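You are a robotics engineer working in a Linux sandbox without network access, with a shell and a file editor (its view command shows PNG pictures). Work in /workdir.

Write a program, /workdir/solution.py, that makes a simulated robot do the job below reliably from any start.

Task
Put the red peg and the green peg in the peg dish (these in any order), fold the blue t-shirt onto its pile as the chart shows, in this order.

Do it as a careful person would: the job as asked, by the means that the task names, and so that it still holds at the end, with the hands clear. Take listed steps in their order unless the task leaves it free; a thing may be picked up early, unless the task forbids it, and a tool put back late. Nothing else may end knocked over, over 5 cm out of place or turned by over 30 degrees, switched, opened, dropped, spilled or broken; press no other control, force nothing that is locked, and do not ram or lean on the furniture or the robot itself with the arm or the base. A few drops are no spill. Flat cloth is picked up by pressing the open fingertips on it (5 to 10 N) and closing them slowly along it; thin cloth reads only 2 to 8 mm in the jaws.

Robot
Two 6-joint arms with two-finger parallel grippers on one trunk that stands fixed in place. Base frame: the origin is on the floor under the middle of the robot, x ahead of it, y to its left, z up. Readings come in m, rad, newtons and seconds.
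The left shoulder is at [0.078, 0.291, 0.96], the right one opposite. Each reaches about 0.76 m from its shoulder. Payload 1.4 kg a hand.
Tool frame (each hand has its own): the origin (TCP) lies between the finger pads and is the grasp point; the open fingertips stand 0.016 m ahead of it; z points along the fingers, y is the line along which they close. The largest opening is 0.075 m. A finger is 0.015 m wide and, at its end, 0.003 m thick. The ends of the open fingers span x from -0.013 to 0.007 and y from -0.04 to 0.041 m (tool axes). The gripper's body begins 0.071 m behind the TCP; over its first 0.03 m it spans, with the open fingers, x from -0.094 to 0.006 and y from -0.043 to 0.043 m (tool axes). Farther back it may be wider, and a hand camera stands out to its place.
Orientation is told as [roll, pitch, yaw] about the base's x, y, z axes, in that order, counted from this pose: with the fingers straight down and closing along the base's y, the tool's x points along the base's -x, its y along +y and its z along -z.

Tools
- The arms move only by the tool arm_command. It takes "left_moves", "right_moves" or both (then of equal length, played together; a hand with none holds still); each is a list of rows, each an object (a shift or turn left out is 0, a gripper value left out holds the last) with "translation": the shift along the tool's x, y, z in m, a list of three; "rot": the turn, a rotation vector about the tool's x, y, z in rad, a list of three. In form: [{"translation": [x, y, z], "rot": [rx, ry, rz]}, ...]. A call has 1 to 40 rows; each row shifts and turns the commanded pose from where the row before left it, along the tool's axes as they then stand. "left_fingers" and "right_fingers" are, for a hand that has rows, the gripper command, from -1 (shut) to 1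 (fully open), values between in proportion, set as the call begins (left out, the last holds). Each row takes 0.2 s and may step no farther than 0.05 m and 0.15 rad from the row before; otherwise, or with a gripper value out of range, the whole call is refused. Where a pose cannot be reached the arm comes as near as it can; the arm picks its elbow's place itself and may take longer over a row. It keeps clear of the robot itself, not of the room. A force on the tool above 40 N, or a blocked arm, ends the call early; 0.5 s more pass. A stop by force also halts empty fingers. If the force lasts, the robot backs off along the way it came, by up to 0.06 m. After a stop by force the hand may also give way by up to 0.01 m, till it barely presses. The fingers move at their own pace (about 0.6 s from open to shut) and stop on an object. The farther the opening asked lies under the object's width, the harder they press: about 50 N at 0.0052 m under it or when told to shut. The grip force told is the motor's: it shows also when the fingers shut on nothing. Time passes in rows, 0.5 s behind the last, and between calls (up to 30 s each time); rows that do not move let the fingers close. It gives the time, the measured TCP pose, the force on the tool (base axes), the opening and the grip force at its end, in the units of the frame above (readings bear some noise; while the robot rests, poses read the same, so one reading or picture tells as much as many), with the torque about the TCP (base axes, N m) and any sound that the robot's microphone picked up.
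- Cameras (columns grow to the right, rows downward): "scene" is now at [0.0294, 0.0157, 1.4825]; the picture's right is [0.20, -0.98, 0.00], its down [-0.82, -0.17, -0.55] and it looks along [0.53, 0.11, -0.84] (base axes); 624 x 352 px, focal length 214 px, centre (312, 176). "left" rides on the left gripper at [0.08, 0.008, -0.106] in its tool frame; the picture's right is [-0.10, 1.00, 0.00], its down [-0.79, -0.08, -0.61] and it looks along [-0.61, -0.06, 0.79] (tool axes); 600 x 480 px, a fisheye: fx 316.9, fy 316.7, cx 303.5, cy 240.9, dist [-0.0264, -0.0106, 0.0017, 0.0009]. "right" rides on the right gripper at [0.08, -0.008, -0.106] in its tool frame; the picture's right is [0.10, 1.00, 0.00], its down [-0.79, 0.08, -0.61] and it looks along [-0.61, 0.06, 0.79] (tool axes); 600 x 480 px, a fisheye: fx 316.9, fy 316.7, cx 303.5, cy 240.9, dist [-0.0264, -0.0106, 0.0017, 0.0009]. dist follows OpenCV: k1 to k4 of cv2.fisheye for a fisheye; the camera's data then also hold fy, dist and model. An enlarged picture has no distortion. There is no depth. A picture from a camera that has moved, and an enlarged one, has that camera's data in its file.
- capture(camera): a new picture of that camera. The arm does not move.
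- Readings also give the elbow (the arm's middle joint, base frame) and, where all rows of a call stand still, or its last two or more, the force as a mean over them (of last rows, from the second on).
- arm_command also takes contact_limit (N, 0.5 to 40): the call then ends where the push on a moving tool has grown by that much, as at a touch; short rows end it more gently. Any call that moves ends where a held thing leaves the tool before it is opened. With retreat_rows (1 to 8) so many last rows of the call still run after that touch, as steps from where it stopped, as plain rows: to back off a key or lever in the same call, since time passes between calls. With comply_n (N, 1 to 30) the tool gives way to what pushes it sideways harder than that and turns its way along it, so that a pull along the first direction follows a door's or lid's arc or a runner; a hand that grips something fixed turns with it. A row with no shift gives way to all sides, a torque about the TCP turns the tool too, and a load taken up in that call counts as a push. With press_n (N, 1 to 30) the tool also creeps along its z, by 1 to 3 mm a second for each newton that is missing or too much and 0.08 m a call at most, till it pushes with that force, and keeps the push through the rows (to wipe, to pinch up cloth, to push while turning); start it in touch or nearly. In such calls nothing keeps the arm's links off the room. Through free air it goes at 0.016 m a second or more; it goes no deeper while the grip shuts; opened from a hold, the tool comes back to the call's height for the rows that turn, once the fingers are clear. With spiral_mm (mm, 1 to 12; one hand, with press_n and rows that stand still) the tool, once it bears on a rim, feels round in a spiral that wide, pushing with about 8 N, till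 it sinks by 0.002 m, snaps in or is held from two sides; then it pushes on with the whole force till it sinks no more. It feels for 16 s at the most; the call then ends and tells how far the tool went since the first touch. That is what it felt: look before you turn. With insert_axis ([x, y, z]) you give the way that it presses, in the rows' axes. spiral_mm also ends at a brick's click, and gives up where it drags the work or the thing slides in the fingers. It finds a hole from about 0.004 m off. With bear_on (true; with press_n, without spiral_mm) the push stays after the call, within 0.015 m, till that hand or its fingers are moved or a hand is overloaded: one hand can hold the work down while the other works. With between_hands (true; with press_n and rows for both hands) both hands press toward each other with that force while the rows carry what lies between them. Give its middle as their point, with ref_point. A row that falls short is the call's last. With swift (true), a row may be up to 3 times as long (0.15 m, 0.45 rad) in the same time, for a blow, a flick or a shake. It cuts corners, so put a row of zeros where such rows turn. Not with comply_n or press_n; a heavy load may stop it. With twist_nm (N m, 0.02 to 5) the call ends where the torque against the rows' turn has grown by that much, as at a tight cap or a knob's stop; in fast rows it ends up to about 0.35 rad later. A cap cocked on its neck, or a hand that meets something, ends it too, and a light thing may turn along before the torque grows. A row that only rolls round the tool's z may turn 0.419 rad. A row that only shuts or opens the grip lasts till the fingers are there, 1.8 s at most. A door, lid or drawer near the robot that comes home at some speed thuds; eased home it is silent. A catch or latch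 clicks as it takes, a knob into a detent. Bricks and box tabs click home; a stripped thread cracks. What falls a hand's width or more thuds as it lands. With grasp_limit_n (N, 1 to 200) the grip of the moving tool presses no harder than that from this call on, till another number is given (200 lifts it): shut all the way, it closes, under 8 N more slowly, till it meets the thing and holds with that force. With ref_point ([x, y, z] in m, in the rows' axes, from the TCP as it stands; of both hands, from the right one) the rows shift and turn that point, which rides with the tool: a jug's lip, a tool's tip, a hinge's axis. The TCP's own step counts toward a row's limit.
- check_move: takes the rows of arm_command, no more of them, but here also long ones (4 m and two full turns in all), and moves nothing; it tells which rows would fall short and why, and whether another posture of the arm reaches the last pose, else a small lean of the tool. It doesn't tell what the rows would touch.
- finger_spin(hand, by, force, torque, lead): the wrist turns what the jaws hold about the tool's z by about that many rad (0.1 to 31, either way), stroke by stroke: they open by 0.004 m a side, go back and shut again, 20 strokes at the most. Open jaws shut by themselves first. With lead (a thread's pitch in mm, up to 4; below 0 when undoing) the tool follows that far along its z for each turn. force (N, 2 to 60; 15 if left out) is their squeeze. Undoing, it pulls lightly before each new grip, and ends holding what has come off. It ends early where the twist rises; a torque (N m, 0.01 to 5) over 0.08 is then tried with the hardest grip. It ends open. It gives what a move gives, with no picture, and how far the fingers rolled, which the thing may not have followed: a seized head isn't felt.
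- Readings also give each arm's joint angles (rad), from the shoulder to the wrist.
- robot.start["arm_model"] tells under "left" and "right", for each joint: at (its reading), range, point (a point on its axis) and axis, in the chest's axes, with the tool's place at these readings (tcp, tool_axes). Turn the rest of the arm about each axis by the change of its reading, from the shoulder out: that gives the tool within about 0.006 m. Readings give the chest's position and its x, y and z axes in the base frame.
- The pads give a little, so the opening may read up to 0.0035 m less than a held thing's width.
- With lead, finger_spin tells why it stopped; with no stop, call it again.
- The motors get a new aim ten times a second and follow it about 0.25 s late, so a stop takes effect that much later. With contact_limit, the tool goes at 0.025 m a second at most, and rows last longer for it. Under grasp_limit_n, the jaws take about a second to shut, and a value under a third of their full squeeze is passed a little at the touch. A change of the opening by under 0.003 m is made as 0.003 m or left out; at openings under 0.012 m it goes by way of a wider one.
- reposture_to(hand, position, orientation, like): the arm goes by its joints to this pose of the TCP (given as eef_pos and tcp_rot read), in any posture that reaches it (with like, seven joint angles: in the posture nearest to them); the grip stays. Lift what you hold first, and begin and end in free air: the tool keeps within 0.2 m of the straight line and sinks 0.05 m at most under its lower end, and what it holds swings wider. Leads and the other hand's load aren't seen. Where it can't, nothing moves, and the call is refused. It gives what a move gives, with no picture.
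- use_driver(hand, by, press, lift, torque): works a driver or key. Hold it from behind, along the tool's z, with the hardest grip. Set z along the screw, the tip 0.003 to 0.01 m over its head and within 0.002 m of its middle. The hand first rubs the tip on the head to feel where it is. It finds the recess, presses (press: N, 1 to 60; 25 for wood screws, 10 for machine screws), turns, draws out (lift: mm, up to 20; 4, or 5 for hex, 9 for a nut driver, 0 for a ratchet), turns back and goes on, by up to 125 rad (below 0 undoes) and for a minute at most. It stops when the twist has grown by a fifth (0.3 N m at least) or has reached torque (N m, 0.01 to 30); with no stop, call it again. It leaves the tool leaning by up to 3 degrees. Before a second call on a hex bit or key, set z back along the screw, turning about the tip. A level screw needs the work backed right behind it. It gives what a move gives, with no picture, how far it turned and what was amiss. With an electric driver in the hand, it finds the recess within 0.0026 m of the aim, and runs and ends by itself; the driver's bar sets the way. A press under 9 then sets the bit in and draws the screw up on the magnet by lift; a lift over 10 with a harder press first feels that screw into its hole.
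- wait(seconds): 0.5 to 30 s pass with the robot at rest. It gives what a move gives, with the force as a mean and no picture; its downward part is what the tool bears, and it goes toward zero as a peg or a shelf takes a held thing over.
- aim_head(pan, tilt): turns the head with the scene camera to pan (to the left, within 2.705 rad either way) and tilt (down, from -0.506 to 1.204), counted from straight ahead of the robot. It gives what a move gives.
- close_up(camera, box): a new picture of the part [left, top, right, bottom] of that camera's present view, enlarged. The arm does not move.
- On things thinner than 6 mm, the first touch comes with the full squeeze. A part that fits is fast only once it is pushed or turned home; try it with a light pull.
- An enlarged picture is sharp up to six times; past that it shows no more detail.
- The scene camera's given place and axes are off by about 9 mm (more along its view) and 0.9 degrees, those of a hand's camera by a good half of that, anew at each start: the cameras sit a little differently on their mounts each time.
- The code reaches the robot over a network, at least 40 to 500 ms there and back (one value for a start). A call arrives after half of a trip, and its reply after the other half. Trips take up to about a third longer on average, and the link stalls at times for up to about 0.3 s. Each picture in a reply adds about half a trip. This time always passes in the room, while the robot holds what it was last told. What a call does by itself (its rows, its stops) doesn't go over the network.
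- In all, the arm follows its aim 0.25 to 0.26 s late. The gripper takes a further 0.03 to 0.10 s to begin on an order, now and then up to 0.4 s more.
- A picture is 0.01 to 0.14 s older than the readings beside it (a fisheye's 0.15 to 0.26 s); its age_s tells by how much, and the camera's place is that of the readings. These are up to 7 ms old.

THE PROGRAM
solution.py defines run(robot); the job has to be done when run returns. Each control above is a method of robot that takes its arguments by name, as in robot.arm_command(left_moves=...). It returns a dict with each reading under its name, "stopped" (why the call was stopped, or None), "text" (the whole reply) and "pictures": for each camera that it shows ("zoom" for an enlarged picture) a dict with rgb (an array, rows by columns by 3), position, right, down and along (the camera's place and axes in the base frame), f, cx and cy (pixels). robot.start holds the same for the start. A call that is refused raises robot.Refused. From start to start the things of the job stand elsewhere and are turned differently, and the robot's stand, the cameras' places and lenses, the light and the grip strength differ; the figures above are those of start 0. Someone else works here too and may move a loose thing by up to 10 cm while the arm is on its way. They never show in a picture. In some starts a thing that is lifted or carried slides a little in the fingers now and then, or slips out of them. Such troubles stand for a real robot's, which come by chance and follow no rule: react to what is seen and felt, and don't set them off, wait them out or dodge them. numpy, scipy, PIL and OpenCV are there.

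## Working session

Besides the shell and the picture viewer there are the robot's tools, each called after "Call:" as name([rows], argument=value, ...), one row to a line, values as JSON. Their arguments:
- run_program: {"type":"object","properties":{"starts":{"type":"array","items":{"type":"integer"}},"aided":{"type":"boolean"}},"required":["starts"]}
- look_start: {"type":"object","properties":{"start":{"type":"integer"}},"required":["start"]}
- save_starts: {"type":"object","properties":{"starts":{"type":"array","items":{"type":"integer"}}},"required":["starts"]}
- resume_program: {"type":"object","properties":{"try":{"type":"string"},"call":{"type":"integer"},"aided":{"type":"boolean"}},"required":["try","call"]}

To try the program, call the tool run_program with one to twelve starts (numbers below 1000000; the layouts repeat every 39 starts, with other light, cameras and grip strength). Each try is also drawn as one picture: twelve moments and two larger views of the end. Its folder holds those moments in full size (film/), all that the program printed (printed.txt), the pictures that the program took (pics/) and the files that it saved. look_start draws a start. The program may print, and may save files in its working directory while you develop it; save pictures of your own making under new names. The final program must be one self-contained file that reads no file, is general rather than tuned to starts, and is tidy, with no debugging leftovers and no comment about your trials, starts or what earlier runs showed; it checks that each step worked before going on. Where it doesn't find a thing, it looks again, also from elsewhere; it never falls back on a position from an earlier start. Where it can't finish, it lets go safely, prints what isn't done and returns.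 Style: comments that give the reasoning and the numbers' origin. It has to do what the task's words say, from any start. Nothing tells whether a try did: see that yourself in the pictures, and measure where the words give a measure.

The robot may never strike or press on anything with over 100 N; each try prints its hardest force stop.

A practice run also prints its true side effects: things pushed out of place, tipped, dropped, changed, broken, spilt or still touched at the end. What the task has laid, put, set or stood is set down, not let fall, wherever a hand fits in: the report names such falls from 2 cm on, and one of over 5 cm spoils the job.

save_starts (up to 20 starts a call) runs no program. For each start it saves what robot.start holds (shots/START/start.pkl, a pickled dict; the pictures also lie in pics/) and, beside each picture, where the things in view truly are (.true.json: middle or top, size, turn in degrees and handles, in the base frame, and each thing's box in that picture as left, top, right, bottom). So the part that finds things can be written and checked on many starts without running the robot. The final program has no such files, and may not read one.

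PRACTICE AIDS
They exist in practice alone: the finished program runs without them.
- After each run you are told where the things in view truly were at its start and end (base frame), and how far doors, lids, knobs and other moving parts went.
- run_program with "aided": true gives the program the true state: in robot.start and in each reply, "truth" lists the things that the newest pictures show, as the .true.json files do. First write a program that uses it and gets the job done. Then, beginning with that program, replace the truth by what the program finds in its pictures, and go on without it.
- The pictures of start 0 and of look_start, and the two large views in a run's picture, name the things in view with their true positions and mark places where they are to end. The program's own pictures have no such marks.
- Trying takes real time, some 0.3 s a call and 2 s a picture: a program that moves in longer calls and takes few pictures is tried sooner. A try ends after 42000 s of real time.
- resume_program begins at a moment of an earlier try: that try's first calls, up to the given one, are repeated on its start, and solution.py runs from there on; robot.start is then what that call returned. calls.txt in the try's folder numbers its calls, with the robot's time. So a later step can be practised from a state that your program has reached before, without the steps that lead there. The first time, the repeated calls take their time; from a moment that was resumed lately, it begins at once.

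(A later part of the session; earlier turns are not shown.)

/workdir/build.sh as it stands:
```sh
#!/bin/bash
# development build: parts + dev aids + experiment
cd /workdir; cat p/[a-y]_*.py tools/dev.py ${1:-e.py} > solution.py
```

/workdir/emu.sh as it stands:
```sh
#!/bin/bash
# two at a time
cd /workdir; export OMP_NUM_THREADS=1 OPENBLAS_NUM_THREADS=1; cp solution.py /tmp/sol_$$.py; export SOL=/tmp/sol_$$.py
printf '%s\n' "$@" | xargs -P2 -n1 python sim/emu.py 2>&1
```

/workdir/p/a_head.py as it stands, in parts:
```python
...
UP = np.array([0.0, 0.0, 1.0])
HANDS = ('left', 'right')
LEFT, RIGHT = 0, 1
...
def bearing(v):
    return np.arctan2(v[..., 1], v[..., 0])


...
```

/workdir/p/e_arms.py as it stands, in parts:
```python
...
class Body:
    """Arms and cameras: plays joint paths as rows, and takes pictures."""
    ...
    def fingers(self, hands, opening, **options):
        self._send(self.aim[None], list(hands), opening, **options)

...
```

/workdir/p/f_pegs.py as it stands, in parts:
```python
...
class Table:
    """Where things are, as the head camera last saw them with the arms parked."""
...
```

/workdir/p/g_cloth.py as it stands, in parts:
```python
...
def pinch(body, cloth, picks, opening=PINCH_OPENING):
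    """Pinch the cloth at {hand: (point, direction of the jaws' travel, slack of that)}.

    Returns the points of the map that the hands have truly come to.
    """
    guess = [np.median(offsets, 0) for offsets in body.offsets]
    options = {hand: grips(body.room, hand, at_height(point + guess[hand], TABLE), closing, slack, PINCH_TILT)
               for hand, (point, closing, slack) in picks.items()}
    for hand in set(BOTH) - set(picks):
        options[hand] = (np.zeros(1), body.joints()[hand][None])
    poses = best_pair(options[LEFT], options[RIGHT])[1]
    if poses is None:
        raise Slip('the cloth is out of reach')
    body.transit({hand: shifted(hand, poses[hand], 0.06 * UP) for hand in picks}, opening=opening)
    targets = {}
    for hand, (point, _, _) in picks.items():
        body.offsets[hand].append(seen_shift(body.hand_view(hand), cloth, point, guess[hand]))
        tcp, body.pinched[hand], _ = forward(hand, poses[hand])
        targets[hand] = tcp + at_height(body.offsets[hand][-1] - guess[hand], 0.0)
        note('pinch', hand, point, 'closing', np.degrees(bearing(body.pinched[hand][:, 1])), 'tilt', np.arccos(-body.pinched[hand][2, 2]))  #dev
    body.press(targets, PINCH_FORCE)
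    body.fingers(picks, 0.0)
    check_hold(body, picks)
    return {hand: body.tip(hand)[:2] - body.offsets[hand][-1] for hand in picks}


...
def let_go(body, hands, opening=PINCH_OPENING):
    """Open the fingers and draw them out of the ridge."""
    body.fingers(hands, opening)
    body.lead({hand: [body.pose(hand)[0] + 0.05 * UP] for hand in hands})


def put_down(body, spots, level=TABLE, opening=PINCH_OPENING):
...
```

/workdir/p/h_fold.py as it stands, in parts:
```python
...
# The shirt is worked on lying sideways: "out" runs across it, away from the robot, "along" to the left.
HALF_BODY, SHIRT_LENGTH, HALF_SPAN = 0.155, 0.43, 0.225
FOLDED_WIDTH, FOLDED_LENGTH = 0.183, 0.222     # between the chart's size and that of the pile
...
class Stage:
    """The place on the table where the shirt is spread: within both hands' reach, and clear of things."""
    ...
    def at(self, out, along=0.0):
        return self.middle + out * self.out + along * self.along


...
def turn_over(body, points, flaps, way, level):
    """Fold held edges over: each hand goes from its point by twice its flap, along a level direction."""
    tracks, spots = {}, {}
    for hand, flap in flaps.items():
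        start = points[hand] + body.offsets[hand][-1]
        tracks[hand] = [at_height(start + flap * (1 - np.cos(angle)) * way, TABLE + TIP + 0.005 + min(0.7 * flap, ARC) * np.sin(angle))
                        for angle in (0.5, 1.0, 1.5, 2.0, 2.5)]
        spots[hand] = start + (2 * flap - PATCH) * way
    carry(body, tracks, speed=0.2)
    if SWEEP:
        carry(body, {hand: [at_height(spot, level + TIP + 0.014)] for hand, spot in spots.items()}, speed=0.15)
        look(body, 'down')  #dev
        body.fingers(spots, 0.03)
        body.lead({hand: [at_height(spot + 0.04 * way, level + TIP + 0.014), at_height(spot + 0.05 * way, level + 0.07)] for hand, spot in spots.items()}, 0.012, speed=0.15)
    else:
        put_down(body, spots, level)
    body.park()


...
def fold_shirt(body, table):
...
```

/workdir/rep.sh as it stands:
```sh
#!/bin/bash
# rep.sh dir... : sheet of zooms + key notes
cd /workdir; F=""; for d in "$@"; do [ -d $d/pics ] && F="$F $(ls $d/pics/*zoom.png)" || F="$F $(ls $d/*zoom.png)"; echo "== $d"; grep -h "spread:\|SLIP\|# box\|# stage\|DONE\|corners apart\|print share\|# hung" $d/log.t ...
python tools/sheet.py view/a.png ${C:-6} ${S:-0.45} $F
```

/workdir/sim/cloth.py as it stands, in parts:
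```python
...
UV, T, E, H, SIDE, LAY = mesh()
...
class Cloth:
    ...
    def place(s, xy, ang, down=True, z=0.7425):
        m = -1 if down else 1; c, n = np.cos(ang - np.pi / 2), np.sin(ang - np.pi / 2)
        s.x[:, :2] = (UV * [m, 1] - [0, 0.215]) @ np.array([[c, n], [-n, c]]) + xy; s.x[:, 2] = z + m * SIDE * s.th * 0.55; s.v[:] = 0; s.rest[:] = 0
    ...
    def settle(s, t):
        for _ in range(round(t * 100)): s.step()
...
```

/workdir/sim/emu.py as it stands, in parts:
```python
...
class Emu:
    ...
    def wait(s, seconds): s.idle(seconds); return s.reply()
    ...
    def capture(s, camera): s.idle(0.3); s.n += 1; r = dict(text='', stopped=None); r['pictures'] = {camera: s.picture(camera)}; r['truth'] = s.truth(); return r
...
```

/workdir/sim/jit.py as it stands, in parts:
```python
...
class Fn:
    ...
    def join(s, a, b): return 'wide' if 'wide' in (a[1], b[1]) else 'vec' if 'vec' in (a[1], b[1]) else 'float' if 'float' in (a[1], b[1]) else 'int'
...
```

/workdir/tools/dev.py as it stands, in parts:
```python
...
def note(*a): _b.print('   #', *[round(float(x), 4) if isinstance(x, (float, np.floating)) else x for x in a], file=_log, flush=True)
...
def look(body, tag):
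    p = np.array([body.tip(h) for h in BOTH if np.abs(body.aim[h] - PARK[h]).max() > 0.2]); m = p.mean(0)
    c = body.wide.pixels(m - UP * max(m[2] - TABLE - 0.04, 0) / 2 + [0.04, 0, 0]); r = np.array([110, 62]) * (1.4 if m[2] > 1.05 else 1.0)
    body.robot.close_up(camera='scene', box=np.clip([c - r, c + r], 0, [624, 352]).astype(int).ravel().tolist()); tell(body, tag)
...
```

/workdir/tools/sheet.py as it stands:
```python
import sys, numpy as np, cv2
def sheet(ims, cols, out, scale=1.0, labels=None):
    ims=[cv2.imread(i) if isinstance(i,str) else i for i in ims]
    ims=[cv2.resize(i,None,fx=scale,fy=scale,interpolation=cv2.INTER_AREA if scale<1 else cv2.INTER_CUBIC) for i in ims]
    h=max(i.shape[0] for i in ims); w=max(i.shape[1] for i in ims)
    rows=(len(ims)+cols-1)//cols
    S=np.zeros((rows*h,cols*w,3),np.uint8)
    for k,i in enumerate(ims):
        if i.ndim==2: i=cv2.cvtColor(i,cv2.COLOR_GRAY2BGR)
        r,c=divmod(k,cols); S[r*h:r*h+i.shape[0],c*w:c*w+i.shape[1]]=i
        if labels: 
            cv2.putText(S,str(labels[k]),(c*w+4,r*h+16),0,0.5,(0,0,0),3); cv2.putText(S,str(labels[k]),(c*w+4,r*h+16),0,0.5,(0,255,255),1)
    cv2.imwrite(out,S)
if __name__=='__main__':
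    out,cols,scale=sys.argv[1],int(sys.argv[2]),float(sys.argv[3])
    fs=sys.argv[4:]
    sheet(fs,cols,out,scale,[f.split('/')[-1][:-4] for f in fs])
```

View /workdir/view/a.png

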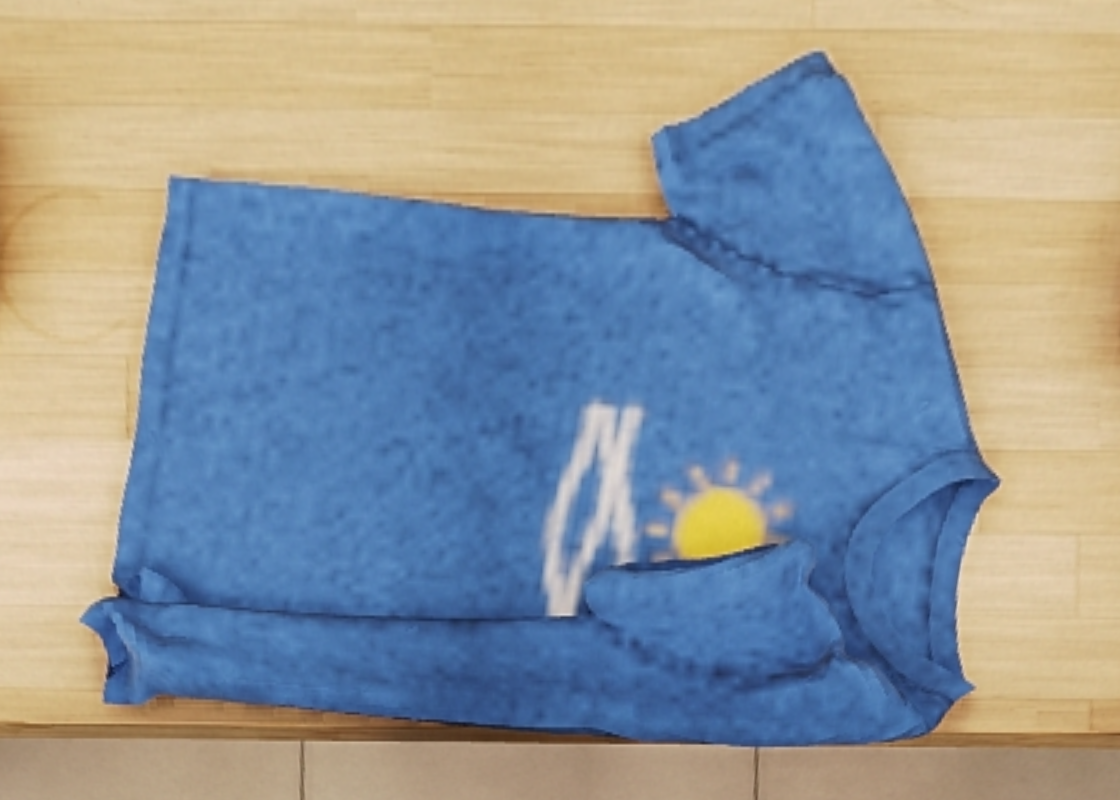

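```bash
cd /workdir && python - <<'E'
import re
for n in (19,5):
    last=0; out=[]
    for l in open(f'runs/012_start{n}/log.txt'):
        m=re.match(r'\s*(\d+) t=([\d.]+|None) cpu ([\d.]+) real (\d+) (\w+)',l)
        if m:
            if m.group(2)!='None': t=float(m.group(2)); out.append(f'{m.group(1)}:{t-last:.1f}/{m.group(4)}'); last=t
            else: out.append(f'{m.group(5)[:3]}/{m.group(4)}')
    print(n,' '.join(out[30:]))
E
cat > /tmp/e0.py <<'E'
CAP=5
def main(robot):
    note('t0', _time.time()); robot.wait(seconds=8); note('t1', _time.time())
E
./build.sh /tmp/e0.py
```

```text
19 31:1.1/27 32:3.0/24 cap/3 34:2.1/10 35:1.6/6 36:1.1/3 37:2.0/6 cap/2 cap/2 clo/2 41:3.9/7 cap/2 43:2.6/45 44:1.1/35 45:2.2/55 cap/5 47:2.7/50 clo/6 49:3.1/63 cap/9 51:2.4/53 52:2.3/61 53:2.2/65 54:1.0/28 55:0.9/25 56:0.9/23 cap/7 58:2.7/64 clo/7 60:1.5/57 61:1.2/41 62:2.6/84 clo/8 64:3.0/86 cap/10 66:2.2/75 67:1.1/48 68:2.5/92 69:0.9/31 70:1.0/28 clo/7 72:3.3/96 73:1.6/55 74:1.1/43 75:2.4/19 clo/2 cap/2 clo/2 79:3.1/5 cap/3 81:2.0/33 82:0.9/33 83:2.3/95 84:2.4/97 cap/7 86:2.9/82 clo/9 88:3.2/108 cap/10 90:2.1/67 91:1.0/38 92:5.7/204 93:2.4/72 94:0.9/26 95:1.1/23 96:1.0/24 cap/6 98:2.6/64 clo/7 100:1.5/41 101:1.1/26 102:2.0/39 clo/5 104:3.1/51 cap/6 106:2.6/42 107:1.1/23 108:2.6/62 109:0.9/19 110:1.2/19 clo/6 112:3.4/68 113:1.3/30 114:1.2/18 115:3.1/8 clo/2 117:3.1/7 cap/2 cap/3 120:2.9/34 121:5.8/174
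5 cap/2 32:1.8/22 33:5.5/141 34:2.2/47 cap/2 36:2.8/62 clo/3 38:2.5/54 cap/5 40:2.0/37 41:5.6/152 42:1.0/25 43:0.9/25 44:1.4/33 45:2.3/49 cap/3 47:2.3/43 clo/2 49:2.8/44 cap/3 51:2.0/38 52:5.6/193 53:2.3/66 54:1.0/25 55:0.8/19 56:0.9/24 cap/4 58:2.1/61 clo/3 60:1.2/35 61:1.0/32 62:2.4/60 clo/3 64:2.8/70 cap/4 66:2.1/52 67:5.6/167 68:2.4/70 69:0.9/25 70:1.0/28 clo/2 72:2.8/71 73:0.8/28 74:1.2/31 75:1.0/7 76:3.2/7 clo/2 cap/1 clo/1 80:2.3/5 cap/2 82:1.8/18 83:1.0/19 84:0.9/7 85:1.2/3 86:1.0/3 87:1.0/3 88:1.7/4 clo/1 cap/1 clo/1 92:2.4/5 cap/2 94:1.7/17 95:1.0/22 96:1.0/10 97:1.1/3 98:1.0/4 99:1.0/3 100:1.6/4 clo/1 cap/1 clo/1 104:2.4/5 cap/2 106:1.7/16 107:1.0/20 108:1.0/9 109:1.0/3 110:0.9/2 111:1.1/4 112:1.6/4 clo/1 cap/1 clo/1 116:2.4/5 cap/2 118:1.8/17 119:1.0/22 120:0.9/9 121:1.0/3 122:1.2/3 123:1.0/4 124:1.6/5
```

Call:
resume_program(try="runs/012_start2", call=1)

```text
start 2: the program ran to its end; ended at 10 s after 1 calls; force stops 0; side effects: none; picture: runs/013_start2/film.png
truly, at the start (base frame, m): peg middle [0.312, 0.27, 0.748], turned -15.0 degrees; peg dish top [0.48, 0.43, 0.744], turned -90.0 degrees; peg middle [0.446, -0.081, 0.748], turned 12.0 degrees; blue t-shirt middle [0.461, 0.1, 0.766], its own corners (two of the hem, then the upper outer ends) [[0.479, 0.093, 0.741], [0.446, 0.151, 0.741], [0.424, 0.187, 0.745], [0.526, 0.025, 0.741]], the middle of its top edge [0.463, 0.215, 0.741], 24% lying open; folded blue t-shirt middle [0.463, -0.336, 0.771], turned -86.0 degrees; folded blue t-shirt middle [0.476, -0.341, 0.75], turned -88.0 degrees; peg dish middle [0.48, 0.43, 0.755], turned -90.0 degrees
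truly, at the end (base frame, m): peg middle [0.312, 0.27, 0.748], turned -15.0 degrees; peg dish top [0.48, 0.43, 0.744], turned -90.0 degrees; peg middle [0.446, -0.081, 0.748], turned 12.0 degrees; blue t-shirt middle [0.461, 0.1, 0.766], its own corners (two of the hem, then the upper outer ends) [[0.479, 0.093, 0.741], [0.446, 0.151, 0.741], [0.424, 0.187, 0.745], [0.526, 0.025, 0.741]], the middle of its top edge [0.463, 0.215, 0.741], 24% lying open; peg dish middle [0.48, 0.43, 0.755], turned -90.0 degrees; folded blue t-shirt middle [0.463, -0.336, 0.771], turned -86.0 degrees; folded blue t-shirt middle [0.476, -0.341, 0.75], turned -88.0 degrees
```

Call:
resume_program(try="runs/012_start5", call=1)

```text
start 5: the program ran to its end; ended at 11 s after 1 calls; force stops 0; side effects: none; picture: runs/014_start5/film.png
truly, at the start (base frame, m): peg middle [0.301, 0.33, 0.748], turned -173.0 degrees; peg dish top [0.48, 0.43, 0.744], turned -90.0 degrees; peg middle [0.287, -0.029, 0.748], turned -13.0 degrees; blue t-shirt middle [0.441, 0.107, 0.766], its own corners (two of the hem, then the upper outer ends) [[0.457, 0.097, 0.741], [0.435, 0.16, 0.741], [0.421, 0.2, 0.745], [0.491, 0.022, 0.741]], the middle of its top edge [0.463, 0.22, 0.741], 24% lying open; peg dish middle [0.48, 0.43, 0.755], turned -90.0 degrees; folded blue t-shirt middle [0.473, -0.338, 0.771], turned -71.0 degrees; folded blue t-shirt middle [0.486, -0.339, 0.75], turned -73.0 degrees
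truly, at the end (base frame, m): peg middle [0.301, 0.33, 0.748], turned -173.0 degrees; peg dish top [0.48, 0.43, 0.744], turned -90.0 degrees; peg middle [0.287, -0.029, 0.748], turned -13.0 degrees; blue t-shirt middle [0.441, 0.107, 0.766], its own corners (two of the hem, then the upper outer ends) [[0.457, 0.097, 0.741], [0.435, 0.16, 0.741], [0.421, 0.2, 0.745], [0.491, 0.022, 0.741]], the middle of its top edge [0.463, 0.22, 0.741], 24% lying open; folded blue t-shirt middle [0.473, -0.338, 0.771], turned -71.0 degrees; peg dish middle [0.48, 0.43, 0.755], turned -90.0 degrees; folded blue t-shirt middle [0.486, -0.339, 0.75], turned -73.0 degrees
```

```bash
cd /workdir; ls -d runs/01[3-9]*; head -5 runs/01[3-9]*/log.txt
```

```text
runs/013_start2
runs/014_start5
==> runs/013_start2/log.txt <==
   # t0 1798457787.0544
  1 t=10.2 cpu 0.0 real 12 wait seconds=8
   # t1 1798457798.728

==> runs/014_start5/log.txt <==
   # t0 1798457846.6996
  1 t=10.5 cpu 0.0 real 14 wait seconds=8
   # t1 1798457860.212
```

```bash
cd /workdir && sed -n 112,120p runs/012_start19/calls.txt; python - <<'E'
s=open('p/h_fold.py').read()
s=s.replace("HALF_BODY, SHIRT_LENGTH, HALF_SPAN = 0.155, 0.43, 0.225","HALF_BODY, SHIRT_LENGTH, HALF_SPAN = 0.15, 0.43, 0.245")
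open('p/h_fold.py','w').write(s)
s=open('p/g_cloth.py').read()
s=s.replace("    body.fingers(picks, 0.0)\n","    body.fingers(picks, 0.0)\n    peek(body, picks)  #dev\n")
s=s.replace("0.05 * UP] for hand in hands})\n","0.05 * UP] for hand in hands})\n    peek(body, hands)  #dev\n")
s=s.replace("    look(body, 'down')  #dev\n","    look(body, 'down'); peek(body, spots)  #dev\n")
open('p/g_cloth.py','w').write(s)
s=open('p/h_fold.py').read()
s=s.replace("        look(body, 'down')  #dev\n","        look(body, 'down'); peek(body, spots)  #dev\n")
open('p/h_fold.py','w').write(s)
open('tools/dev.py','a').write('''PEEK = False
def peek(body, hands):
    if PEEK:
        for h in hands: body.robot.capture(camera=HANDS[h])
''')
E
grep -n "^UV\|^OUT\|KEY\|0.155\|0.225" sim/cloth.py | head; cat > e.py <<'E'
ROUNDS, GO_ON, PEEK, CAP = 1, True, True, 120
HEM_INSET, ARC, PATCH, SWEEP = 0.015, 0.11, 0.015, 1
EDGE_INSET, EDGE_CLOSING, EDGE_OPENING = 0.015, 0.0, 0.04
KNOWN = RIGHT
def main(robot):
    body = Body(robot); table = Table(body)
    if "EMU" in globals():
        st = Stage(table); EMU.cl.place(st.at(-0.02), bearing(SIDE[KNOWN] * st.along), False); EMU.cl.settle(0.2)
    fold_shirt(body, table); note('ALL DONE')
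E
./build.sh; TB=1200 ./emu.sh 19; head -c 600 runs/013_start2/calls.txt; ls runs/013_start2/pics
```

```text
112 161.7 s arm_command
113 163.0 s arm_command
114 164.2 s arm_command
115 167.3 s arm_command
116 167.6 s close_up
117 170.4 s arm_command
118 170.7 s capture
119 171.1 s capture
120 173.3 s arm_command
6:PAT = dict(H=(0.155, 0.0), A=(0.155, 0.28), L=(0.18, 0.262), S=(0.225, 0.345), P=(0.14, 0.40), N=(0.055, 0.43))
39:UV, T, E, H, SIDE, LAY = mesh()
51:KEY = {k + s: int(np.argmin(np.linalg.norm(UV - np.array(q) * [m, 1], axis=1))) for k, q in PAT.items() for s, m in (('1', -1), ('2', 1))}
19 t=88 awake 49 calls 86 real 47 [(13.0, 'overstretched'), (46.2, 'arms meet'), (81.0, 'pressed on the pile')] pegs [149, 552] 
1 1.6 s arm_command
2 10.2 s waitls: cannot access 'runs/013_start2/pics': No such file or directory
```

```bash
cd /workdir && cat >> tools/dev.py <<'E'
def resumed(robot):
    robot.start = dict(robot.start); robot.start['pictures'] = {h: robot.capture(camera=h)['pictures'][h] for h in HANDS}
    return Body(robot)
E
sed -i 's/body = Body(robot)/body = resumed(robot)/' e.py && ./build.sh && TB=1200 ./emu.sh 19
# meanwhile: the emulator gets the real pattern
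sed -n 1,64p sim/cloth.py; cat sim/kern.src | head -70; cat sim/mkheap.py
```

```text
19 t=67 awake 32 calls 72 real 25 [(13.5, 'overstretched'), (46.6, 'arms meet'), (57.2, 'peg let go 27 mm up')] pegs [467, 552] Traceback (most recent call last):
  File "solution.py", line 1245, in run
    try: main(Spy(robot))
         ~~~~^^^^^^^^^^^^
  File "solution.py", line 1271, in main
    fold_shirt(body, table); note('ALL DONE')
    ~~~~~~~~~~^^^^^^^^^^^^^
  File "solution.py", line 1216, in fold_shirt
    raise Trouble('the shirt is not folded')
Trouble: the shirt is not folded


import numpy as np, cv2, os, sys
from scipy.spatial import Delaunay
sys.path.insert(0, os.path.dirname(__file__)); import jit
HM = 0.0135
K = jit.build(open(os.path.dirname(os.path.abspath(__file__)) + '/kern.src').read(), HMESH=HM)
PAT = dict(H=(0.155, 0.0), A=(0.155, 0.28), L=(0.18, 0.262), S=(0.225, 0.345), P=(0.14, 0.40), N=(0.055, 0.43))
def seg(P):
    out = []
    for a, b in zip(P[:-1], P[1:]):
        a, b = np.array(a), np.array(b); n = max(1, round(np.linalg.norm(b - a) / HM)); out += [a + (b - a) * k / n for k in range(n)]
    return out + [np.array(P[-1])]
def mesh():
    p = PAT; mir = lambda L: [q * [-1, 1] for q in L]
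    s1, s2 = seg([p['H'], p['A'], p['L']]), seg([p['S'], p['P'], p['N']])
    seam = s1 + s2 + mir(s1) + mir(s2); UV = list(seam); T = []; lay = []; side = [0] * len(seam); H = []
    for k, dip in enumerate((0.05, 0.018)):
        a = np.linspace(0, np.pi, 13 if k == 0 else 10)[1:-1]
        neck = list(np.stack([p['N'][0] * np.cos(a), p['N'][1] - dip * np.sin(a)], 1)); cuff = seg([p['L'], p['S']])[1:-1]; hem = seg([np.array(p['H']) * [-1, 1], p['H']])[1:-1]
        ring = np.array(s1 + cuff + s2 + neck + mir(s1 + cuff + s2)[::-1] + hem); r = (ring * 1000).astype('f')
        g = np.array([((i + 0.5 * (j % 2)) * HM, j * HM * 0.866) for i in range(-60, 60) for j in range(-60, 60)]); an = (0.0, np.pi / 2)[k]
        g = g @ np.array([[np.cos(an), np.sin(an)], [-np.sin(an), np.cos(an)]]) + [0, 0.2]
        g = [q for q in g if cv2.pointPolygonTest(r, tuple(q * 1000), True) > HM * 550]
        own = cuff + mir(cuff) + neck + hem + g; ids = np.r_[np.arange(len(seam)), len(UV) + np.arange(len(own))]; UV += own; side += [1 - 2 * k] * len(own)
        for it in range(6):
            Q = np.array(UV)[ids]; t = Delaunay(Q).simplices
            ar = (lambda u, w: u[:, 0] * w[:, 1] - u[:, 1] * w[:, 0])(Q[t[:, 1]] - Q[t[:, 0]], Q[t[:, 2]] - Q[t[:, 0]])
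            t = t[np.array([cv2.pointPolygonTest(r, tuple(Q[u].mean(0) * 1000), True) > 0.5 for u in t]) & (abs(ar) > 1e-6)]
            if it < 5:
                S = np.zeros_like(Q); c = np.zeros(len(Q))
                for j in range(3): np.add.at(S, t[:, j], Q[t].mean(1)); np.add.at(c, t[:, j], 1)
                for j in range(len(Q) - len(g), len(Q)): UV[ids[j]] = S[j] / c[j]
        t = ids[t]; t = t if k == 0 else t[:, ::-1]; T += list(t); lay += [k] * len(t); D = {}
        for u in t:
            for j in range(3): D[u[j], u[(j + 1) % 3]] = u[(j + 2) % 3]
        H += [(a, b, c, D[b, a]) for (a, b), c in D.items() if a < b and (b, a) in D]
    T = np.array(T, 'i'); E = np.unique(np.sort(np.r_[T[:, :2], T[:, 1:], T[:, ::2]], 1), axis=0)
    E = E[np.random.default_rng(0).permutation(len(E))]
    return np.array(UV), T, np.ascontiguousarray(E, 'i'), np.array(H, 'i'), np.array(side), np.array(lay)
UV, T, E, H, SIDE, LAY = mesh()
def clusters(P):
    def split(ix):
        if len(ix) <= 16: return [np.r_[ix, np.repeat(ix[:1], 16 - len(ix))]]
        o = ix[np.argsort(P[ix, np.argmax(np.ptp(P[ix], axis=0))], kind='stable')]; h = (len(ix) + 15) // 16 // 2 * 16
        return split(o[:h]) + split(o[h:])
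    return np.concatenate(split(np.arange(len(P)))).astype('i')
_P = np.c_[UV, (SIDE > 0) * 0.1]; VC = clusters(_P); _c = clusters(np.c_[UV[E].mean(1), (SIDE[E].max(1) > 0) * 0.1]); EC = E[_c].copy()
EO = np.full((len(E), 2), -1, 'i'); _ix = {tuple(e): k for k, e in enumerate(E)}
for _t in T:
    for _j in range(3): _k = _ix[tuple(sorted((_t[_j], _t[(_j + 1) % 3])))]; EO[_k, int(EO[_k, 0] >= 0)] = _t[(_j + 2) % 3]
EO = EO[_c].copy()
KEY = {k + s: int(np.argmin(np.linalg.norm(UV - np.array(q) * [m, 1], axis=1))) for k, q in PAT.items() for s, m in (('1', -1), ('2', 1))}
def v4(a): a = np.atleast_2d(a); o = np.zeros((len(a), 4), 'f'); o[:, :a.shape[1]] = a; return o
class Cloth:
    icm = 15.0; due = 0; loose = False; th = 0.0018; mu = 0.5; mut = 0.5; Lb = 0.011; yld = 0.35; air = 0.7; ks = 150.0; rho = 0.16
    def __init__(s, **kw):
        s.__dict__.update(kw); n = s.n = len(UV)
        s.x = v4(np.c_[UV, SIDE * s.th * 0.55]); s.v = np.zeros_like(s.x); s.xo = s.v.copy(); s.acc = s.v.copy()
        s.L0 = np.linalg.norm(UV[E[:, 0]] - UV[E[:, 1]], axis=1).astype('f'); s.rest = np.zeros(len(H), 'f')
        s.mass = s.rho * HM * HM * 0.866; s.cap = 120000
        s.P = np.zeros(len(VC) * 4, 'f'); s.Q = np.zeros(len(EC) * 8, 'f'); s.pb = np.full(96 * 16, 99, 'f'); s.qb = np.full(96 * 64, 99, 'f')
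        s.ci = np.zeros(4 * s.cap, 'i'); s.cw = np.zeros((s.cap, 4), 'f'); s.cn = s.cw.copy(); s.boxes([((0.5, 0, 0.72), (3, 3, 0.04), 0)]); s.grips = {}; s.deep = np.zeros(s.cap, 'i'); s.uv = v4(np.c_[UV, SIDE]); s.vn = s.v.copy(); s.hk = np.zeros(1 << 19, 'i'); s.hv = np.zeros((1 << 19, 4), 'f'); s.tick = s.cnt = 0; s.mark = np.zeros(n, 'i'); s.G = s.v.copy()
    def boxes(s, B):
        r = 0.006
        s.box = np.array([q for c, z, a in B for q in ([*c, r + 0.001], [*(np.array(z) / 2 - r), 0], [np.cos(a), np.sin(a), 0, 0])], 'f'); s.push = np.zeros((len(B), 4), 'f')
def _len(a: vec) -> float:
    return sqrt(dot(a, a))
def _clamp(a: float, lo: float, hi: float) -> float:
    return min(max(a, lo), hi)
def _bary(p: vec, a: vec, b: vec, c: vec) -> vec:
    ab = b - a; ac = c - a; ap = p - a
    d1 = dot(ab, ap); d2 = dot(ac, ap)
    if d1 <= 0 and d2 <= 0: return vec(1, 0, 0, 0)
    bp = p - b; d3 = dot(ab, bp); d4 = dot(ac, bp)
    if d3 >= 0 and d4 <= d3: return vec(0, 1, 0, 0)
    vc = d1 * d4 - d3 * d2
    if vc <= 0 and d1 >= 0 and d3 <= 0:
        v = d1 / (d1 - d3)
        return vec(1 - v, v, 0, 0)
    cp = p - c; d5 = dot(ab, cp); d6 = dot(ac, cp)
    if d6 >= 0 and d5 <= d6: return vec(0, 0, 1, 0)
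    vb = d5 * d2 - d1 * d6
    if vb <= 0 and d2 >= 0 and d6 <= 0:
        v = d2 / (d2 - d6)
        return vec(1 - v, 0, v, 0)
    va = d3 * d6 - d5 * d4
    if va <= 0 and d4 - d3 >= 0 and d5 - d6 >= 0:
        v = (d4 - d3) / (d4 - d3 + d5 - d6)
        return vec(0, 1 - v, v, 0)
    k = 1 / (va + vb + vc + 1e-30)
    return vec(va * k, vb * k, vc * k, 1)
def _near(bb: F, o: int, lo: vec, hi: vec) -> int:
    return (wl(bb, o) < hi.x) & (wl(bb, o + 16) < hi.y) & (wl(bb, o + 32) < hi.z) & (wl(bb, o + 48) > lo.x) & (wl(bb, o + 64) > lo.y) & (wl(bb, o + 80) > lo.z)
def _put(bb: F, g: int, lo: vec, hi: vec):
    o = (g >> 4) * 96 + (g & 15)
    bb[o] = lo.x; bb[o+16] = lo.y; bb[o+32] = lo.z; bb[o+48] = hi.x; bb[o+64] = hi.y; bb[o+80] = hi.z
def detect(x: V, v: V, nt: int, T: I, nv: int, VC: I, ne: int, EC: I, th: float, dt: float, P: F, Q: F, pb: F, qb: F, ci: I, cw: V, cn: V, cap: int) -> int:
    m = 0; m0 = th + 0.0007
    for g in range(nv):
        lo = vec(9, 9, 9); hi = -lo
        for l in range(16):
            i = VC[16*g+l]; o = g * 64 + l; p = x[i]
            P[o] = p.x; P[o+16] = p.y; P[o+32] = p.z; P[o+48] = i
            lo = min(lo, p); hi = max(hi, p)
        _put(pb, g, lo, hi)
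    for g in range(ne):
        lo = vec(9, 9, 9); hi = -lo
        for l in range(16):
            a = EC[32*g+2*l]; b = EC[32*g+2*l+1]; o = g * 128 + l; p = x[a]; d = x[b] - p
            Q[o] = p.x; Q[o+16] = p.y; Q[o+32] = p.z; Q[o+48] = d.x; Q[o+64] = d.y; Q[o+80] = d.z; Q[o+96] = a; Q[o+112] = b
            lo = min(lo, min(p, p + d)); hi = max(hi, max(p, p + d))
        _put(qb, g, lo, hi)
    for t in range(nt):
        a = T[3*t]; b = T[3*t+1]; c = T[3*t+2]
        xa = x[a]; xb = x[b]; xc = x[c]
        N = cross(xb - xa, xc - xa); N = N / (_len(N) + 1e-12)
        e1 = cross(xb - xa, N); e1 = e1 / (_len(e1) + 1e-12); e2 = cross(xc - xb, N); e2 = e2 / (_len(e2) + 1e-12); e3 = cross(xa - xc, N); e3 = e3 / (_len(e3) + 1e-12)
        vt = (v[a] + v[b] + v[c]) * 0.3333; sp = 0.5 * _len(vt); pad = m0 + 0.001 + 2.5 * sp * dt
        lo = min(min(xa, xb), xc) - pad; hi = max(max(xa, xb), xc) + pad
        for G in range((nv + 15) >> 4):
            gm = _near(pb, G * 96, lo, hi)
            while gm != 0:
                g = G * 16 + ctz(gm); gm = gm & (gm - 1); o = g * 64
                X = wl(P, o) - xa.x; Y = wl(P, o+16) - xa.y; Z = wl(P, o+32) - xa.z; J = wl(P, o+48); D = X * N.x + Y * N.y + Z * N.z
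                k = (D * D < pad * pad) & (X * e1.x + Y * e1.y + Z * e1.z < pad) & (X * e3.x + Y * e3.y + Z * e3.z < pad) & (X * e2.x + Y * e2.y + Z * e2.z < pad + dot(xb - xa, e2)) & (J != a) & (J != b) & (J != c)
                while k != 0:
                    i = VC[16 * g + ctz(k)]; k = k & (k - 1); xp = x[i]
                    w = _bary(xp, xa, xb, xc)
                    d = xp - xa * w.x - xb * w.y - xc * w.z; L = _len(d)
                    if L > m0 + (_len(v[i] - vt) + sp) * dt or m >= cap or L < 1e-7: continue
                    ci[4*m] = i; ci[4*m+1] = a; ci[4*m+2] = b; ci[4*m+3] = c
                    cw[m] = vec(1, -w.x, -w.y, -w.z); cn[m] = d / L; m += 1
    for e in range(ne * 16):
        a = EC[2*e]; b = EC[2*e+1]; xa = x[a]; d1 = x[b] - xa; A = dot(d1, d1); sp = 0.5 * _len(v[a]); pad = m0 + 0.001 + 2.5 * sp * dt
        lo = min(xa, x[b]) - pad; hi = max(xa, x[b]) + pad
import sys; sys.path.insert(0,'/workdir/sim')
from draw import *
ims=[]
for seed in range(4):
    rg=np.random.default_rng(seed); c=Cloth(Lb=0.009); c.place((0.45,0),rg.uniform(0,6)); k=rg.integers(len(UV))
    c.carry([k],[[.45,0,1.2],[.45,0,1.2],[.5,.03,1.0],[.42,.03,.9],[.45,-.03,.79]],[2.,.5,1,.6,.6]); c.settle(1.5)
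    X=c.x[:,:3].astype(float); X[:,:2]-=X[:,:2].mean(0); np.save(f'/workdir/sim/heap{seed}.npy',X); print(np.ptp(X,axis=0),c.cnt); ims.append(quick(c))
cv2.imwrite('/workdir/view/a.png',np.hstack(ims))
```

Call:
resume_program(try="runs/012_start19", call=115, aided=true)

```text
start 19: the program ran to its end; ended at 252 s after 72 calls; force stops 0; side effects: none; picture: runs/015_start19/film.png
truly, at the start (base frame, m): peg middle [0.386, 0.204, 0.748], turned 125.0 degrees; peg dish top [0.48, 0.33, 0.744], turned -90.0 degrees; peg middle [0.357, -0.207, 0.748], turned -14.0 degrees; blue t-shirt middle [0.456, 0.001, 0.766], its own corners (two of the hem, then the upper outer ends) [[0.471, -0.011, 0.741], [0.458, 0.055, 0.741], [0.45, 0.096, 0.745], [0.494, -0.09, 0.741]], the middle of its top edge [0.495, 0.11, 0.741], 24% lying open; folded blue t-shirt middle [0.475, -0.41, 0.771], turned -120.0 degrees; folded blue t-shirt middle [0.479, -0.418, 0.75], turned -122.0 degrees; peg dish middle [0.48, 0.33, 0.755], turned -90.0 degrees
truly, at the end (base frame, m): peg middle [0.481, 0.352, 0.752], turned -178.0 degrees; peg dish top [0.48, 0.33, 0.744], turned -90.0 degrees; peg middle [0.471, 0.309, 0.752], turned 3.0 degrees; blue t-shirt middle [0.294, -0.001, 0.748], its own corners (two of the hem, then the upper outer ends) [[0.262, 0.169, 0.746], [0.302, 0.21, 0.759], [0.208, -0.079, 0.7], [0.282, -0.101, 0.763]], the middle of its top edge [0.376, -0.162, 0.764], 41% lying open; folded blue t-shirt middle [0.475, -0.41, 0.771], turned -120.0 degrees; folded blue t-shirt middle [0.479, -0.418, 0.75], turned -122.0 degrees
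```

```bash
cd /workdir; C=3 S=0.9 ./rep.sh runs/015_start19; grep -v "lag mm\|TRUE\|mount\|capture\|close_up" runs/015_start19/log.txt | cut -c1-130 | head -120
```

```text
== runs/015_start19
stage [0.38 0.  ] -0.0 cost 0.0243|corners apart 0.3178 area 0.1127|print share 0.0066|spread: area 0.1134 length 0.4008 span 0.3562 widths [0.285 0.282] neat False hem skew -6.0341|corners apart 0.3294 area 0.1134|box 0.1542 0.4145 taper -2.5217 [0.191 0.434]|SLIP the cloth is not in the fingers|

  3 t=169.3 cpu 0.0 real 3 aim_head pan=0.0 tilt=1.0
   # stage [0.38 0.  ] -0.0 cost 0.0243
   # corners apart 0.3178 area 0.1127
   # transit fault -0.0
  6 t=173.3 cpu 0.1 real 7 arm_command left_moves=9 left_fingers=0.07 right_moves=9 right_fingers=0.07 swift=True
      l p=[0.503 0.146 0.817] F=[-6.5, 1.4, -0.8] w=0.04
      r p=[ 0.526 -0.148  0.82 ] F=[1.5, 0.4, -0.6] w=0.04
   # shift [-0.012  0.   ] misfit 0.0139
   # pinch 0 [0.492 0.146] closing 90.0 tilt 0.0
   # shift [-0.014  0.008] misfit 0.0295
   # pinch 1 [ 0.528 -0.16 ] closing 167.1429 tilt 0.0
   # press fault 0.0015
  9 t=176.3 cpu 0.1 real 32 arm_command left_moves=7 right_moves=7
      l p=[0.484 0.15  0.757] F=[2.3, -0.4, 8.9] w=0.04
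      r p=[ 0.511 -0.149  0.758] F=[3.0, 1.3, 5.6] w=0.04
 10 t=182.1 cpu 0.0 real 133 arm_command left_moves=1 left_fingers=-1.0 right_moves=1 right_fingers=-1.0
      l p=[0.483 0.151 0.757] F=[4.1, -2.0, 7.0] w=0.0041
      r p=[ 0.51  -0.149  0.757] F=[-0.3, -1.5, 5.1] w=0.003
   # lead fault 0.0013
 13 t=185.1 cpu 0.0 real 46 arm_command left_moves=7 right_moves=7 swift=True
      l p=[0.634 0.154 1.187] F=[-3.1, 0.9, -0.8] w=0.0037
      r p=[ 0.631 -0.147  1.179] F=[3.6, 0.4, 1.5] w=0.0026
   # lead fault 0.0009
 14 t=186.3 cpu 0.0 real 13 arm_command left_moves=1 right_moves=1 swift=True
      l p=[0.637 0.169 1.168] F=[4.4, -2.5, 0.9] w=0.0037
      r p=[ 0.631 -0.162  1.173] F=[-4.7, -1.1, -3.5] w=0.0026
   # spread 0.3005 gain 0.0305 of 0.04
   # lead fault 0.0008
 15 t=187.2 cpu 0.0 real 11 arm_command left_moves=1 right_moves=1 swift=True
      l p=[0.636 0.177 1.165] F=[-2.5, -1.7, -1.6] w=0.0037
      r p=[ 0.63  -0.169  1.169] F=[4.4, 2.8, 0.9] w=0.0026
   # spread 0.331 gain 0.0147 of 0.04
   # print share 0.0066
   # lead fault 0.0017
 18 t=190.7 cpu 0.1 real 35 arm_command left_moves=10 right_moves=10 swift=True
      l p=[0.285 0.184 0.802] F=[-0.9, 0.3, 0.6] w=0.0037
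      r p=[ 0.277 -0.133  0.868] F=[1.0, 0.6, 0.2] w=0.0026
   # near fold 0 beyond -0.0138 short -0.1719 edge 0.1375
   # near fold 1 beyond 0.0477 short 0.1728 edge 0.1375
   # lead fault 0.0023
 20 t=192.5 cpu 0.1 real 23 arm_command left_moves=7 right_moves=7
      l p=[0.255 0.135 0.799] F=[3.1, -1.3, -2.2] w=0.0037
      r p=[ 0.301 -0.079  0.843] F=[-3.8, -2.8, 0.8] w=0.0026
      !! right hand out of reach, approached as far as the arm can: row 3 (row 3: the arm would meet the other arm; short by 0.007
 21 t=193.5 cpu 0.0 real 13 reposture_to hand=right position=[0.3012, -0.0791, 0.8428] orientation=[0.479, 0.07, 1.281]
   # press fault 0.0182
 22 t=194.4 cpu 0.0 real 14 arm_command left_moves=8 right_moves=8
      l p=[0.254 0.136 0.798] F=[-1.0, 0.7, 0.2] w=0.0037
      r p=[ 0.302 -0.079  0.841] F=[1.4, 1.4, -0.8] w=0.0026
      !! left hand out of reach, approached as far as the arm can: row 1 (row 1: the arm would meet the other arm; short by 0.005 
      !! right hand out of reach, approached as far as the arm can: row 1 (row 1: the arm would meet the other arm; short by 0.02 
      !! stops so far: 1
      !! stopped in row 1 (left hand): the arm was blocked (arm near the other arm); the commanded pose is now the measured one
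 23 t=195.3 cpu 0.0 real 15 reposture_to hand=left position=[0.2542, 0.1355, 0.7985] orientation=[0.047, 0.714, -0.161]
      !! stops so far: 1
 24 t=196.3 cpu 0.0 real 20 reposture_to hand=right position=[0.3019, -0.0787, 0.8413] orientation=[0.481, 0.07, 1.279]
      !! stops so far: 1
 25 t=197.4 cpu 0.0 real 18 arm_command left_moves=2 right_moves=2
      l p=[0.26  0.133 0.788] F=[-1.2, 0.2, 1.3] w=0.0037
      r p=[ 0.305 -0.077  0.833] F=[-0.8, 0.0, 2.0] w=0.0026
      !! stops so far: 1
 26 t=198.5 cpu 0.0 real 17 arm_command left_moves=2 right_moves=2
      l p=[0.266 0.13  0.777] F=[-1.7, 0.9, 1.1] w=0.0037
      r p=[ 0.307 -0.076  0.825] F=[-1.1, -1.5, 0.1] w=0.0026
      !! stops so far: 1
 30 t=200.7 cpu 0.0 real 21 arm_command left_moves=1 left_fingers=0.07 right_moves=1 right_fingers=0.07
      l p=[0.266 0.13  0.777] F=[-0.8, 1.3, 1.1] w=0.0396
      r p=[ 0.308 -0.076  0.824] F=[-0.5, 0.4, 0.8] w=0.0396
      !! stops so far: 1
   # lead fault 0.0005
 31 t=201.7 cpu 0.0 real 28 arm_command left_moves=2 right_moves=2
      l p=[0.263 0.131 0.79 ] F=[1.6, 0.0, -1.8] w=0.0396
      r p=[ 0.307 -0.077  0.84 ] F=[1.5, 1.3, -1.9] w=0.0396
      !! left hand out of reach, approached as far as the arm can: row 1 (row 1: the arm would meet the other arm; short by 0.004 
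      !! stops so far: 1
 32 t=202.6 cpu 0.0 real 18 reposture_to hand=left position=[0.263, 0.1312, 0.7903] orientation=[0.033, 0.656, -0.178]
      !! stops so far: 1
   # transit fault -0.0
 35 t=206.0 cpu 0.0 real 15 arm_command left_moves=9 right_moves=9 swift=True
      l p=[0.161 0.47  1.038] F=[1.0, 1.3, 0.9] w=0.0396
      r p=[ 0.162 -0.472  1.018] F=[0.8, 0.4, 1.0] w=0.0396
      !! stops so far: 1
   # spread: area 0.1134 length 0.4008 span 0.3562 widths [0.285 0.282] neat False hem skew -6.0341
   # corners apart 0.3294 area 0.1134
   # transit fault -0.0
 37 t=209.0 cpu 0.1 real 13 arm_command left_moves=9 left_fingers=0.07 right_moves=9 right_fingers=0.07 swift=True
      l p=[0.483 0.205 0.814] F=[-6.4, 0.8, -0.4] w=0.0396
      r p=[ 0.573 -0.06   0.782] F=[-5.2, -1.9, 0.7] w=0.0396
      !! stops so far: 1
   # shift [-0.012  0.002] misfit 0.0152
   # pinch 0 [0.488 0.21 ] closing 96.8642 tilt 0.0
   # shift [-0.011  0.004] misfit 0.0209
   # pinch 1 [ 0.586 -0.07 ] closing 102.5938 tilt 0.375
   # press fault 0.0005
 40 t=212.4 cpu 0.1 real 45 arm_command left_moves=8 right_moves=8
      l p=[0.476 0.209 0.756] F=[-2.5, -1.2, 9.1] w=0.0396
      r p=[ 0.579 -0.06   0.755] F=[-0.4, 0.0, 16.5] w=0.0396
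      !! stops so far: 1
 41 t=213.6 cpu 0.0 real 25 arm_command right_moves=2
      r p=[ 0.584 -0.058  0.754] F=[-9.4, -3.6, 16.4] w=0.0396
      !! stops so far: 1
 42 t=214.5 cpu 0.0 real 18 arm_command right_moves=1
      r p=[ 0.587 -0.055  0.754] F=[-7.3, -3.5, 16.8] w=0.0396
      !! stops so far: 1
 43 t=216.6 cpu 0.0 real 48 arm_command left_moves=1 left_fingers=-1.0 right_moves=1 right_fingers=-1.0
      l p=[0.476 0.211 0.757] F=[0.9, -0.1, 9.8] w=0.0033
      r p=[ 0.595 -0.053  0.754] F=[-1.3, 0.9, 16.3] w=0.003
      !! stops so far: 1
   # far flaps {0: np.float64(0.08660769323991968), 1: np.float64(0.17891903276386117)}
   # lead fault 0.0005
 46 t=220.6 cpu 0.1 real 67 arm_command left_moves=12 right_moves=12
      l p=[0.318 0.192 0.795] F=[0.5, -0.6, 1.0] w=0.0033
      r p=[ 0.286 -0.088  0.8  ] F=[-0.8, -0.2, 0.6] w=0.003
      !! stops so far: 1
   # lead fault 0.0009
 47 t=221.9 cpu 0.0 real 34 arm_command left_moves=3 right_moves=3
      l p=[0.318 0.19  0.774] F=[-0.8, 0.5, 1.2] w=0.0033
      r p=[ 0.275 -0.086  0.762] F=[0.2, -2.3, 14.7] w=0.003
      !! stops so far: 1
 51 t=228.7 cpu 0.0 real 134 arm_command left_moves=1 left_fingers=-0.2 right_moves=1 right_fingers=-0.2
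```

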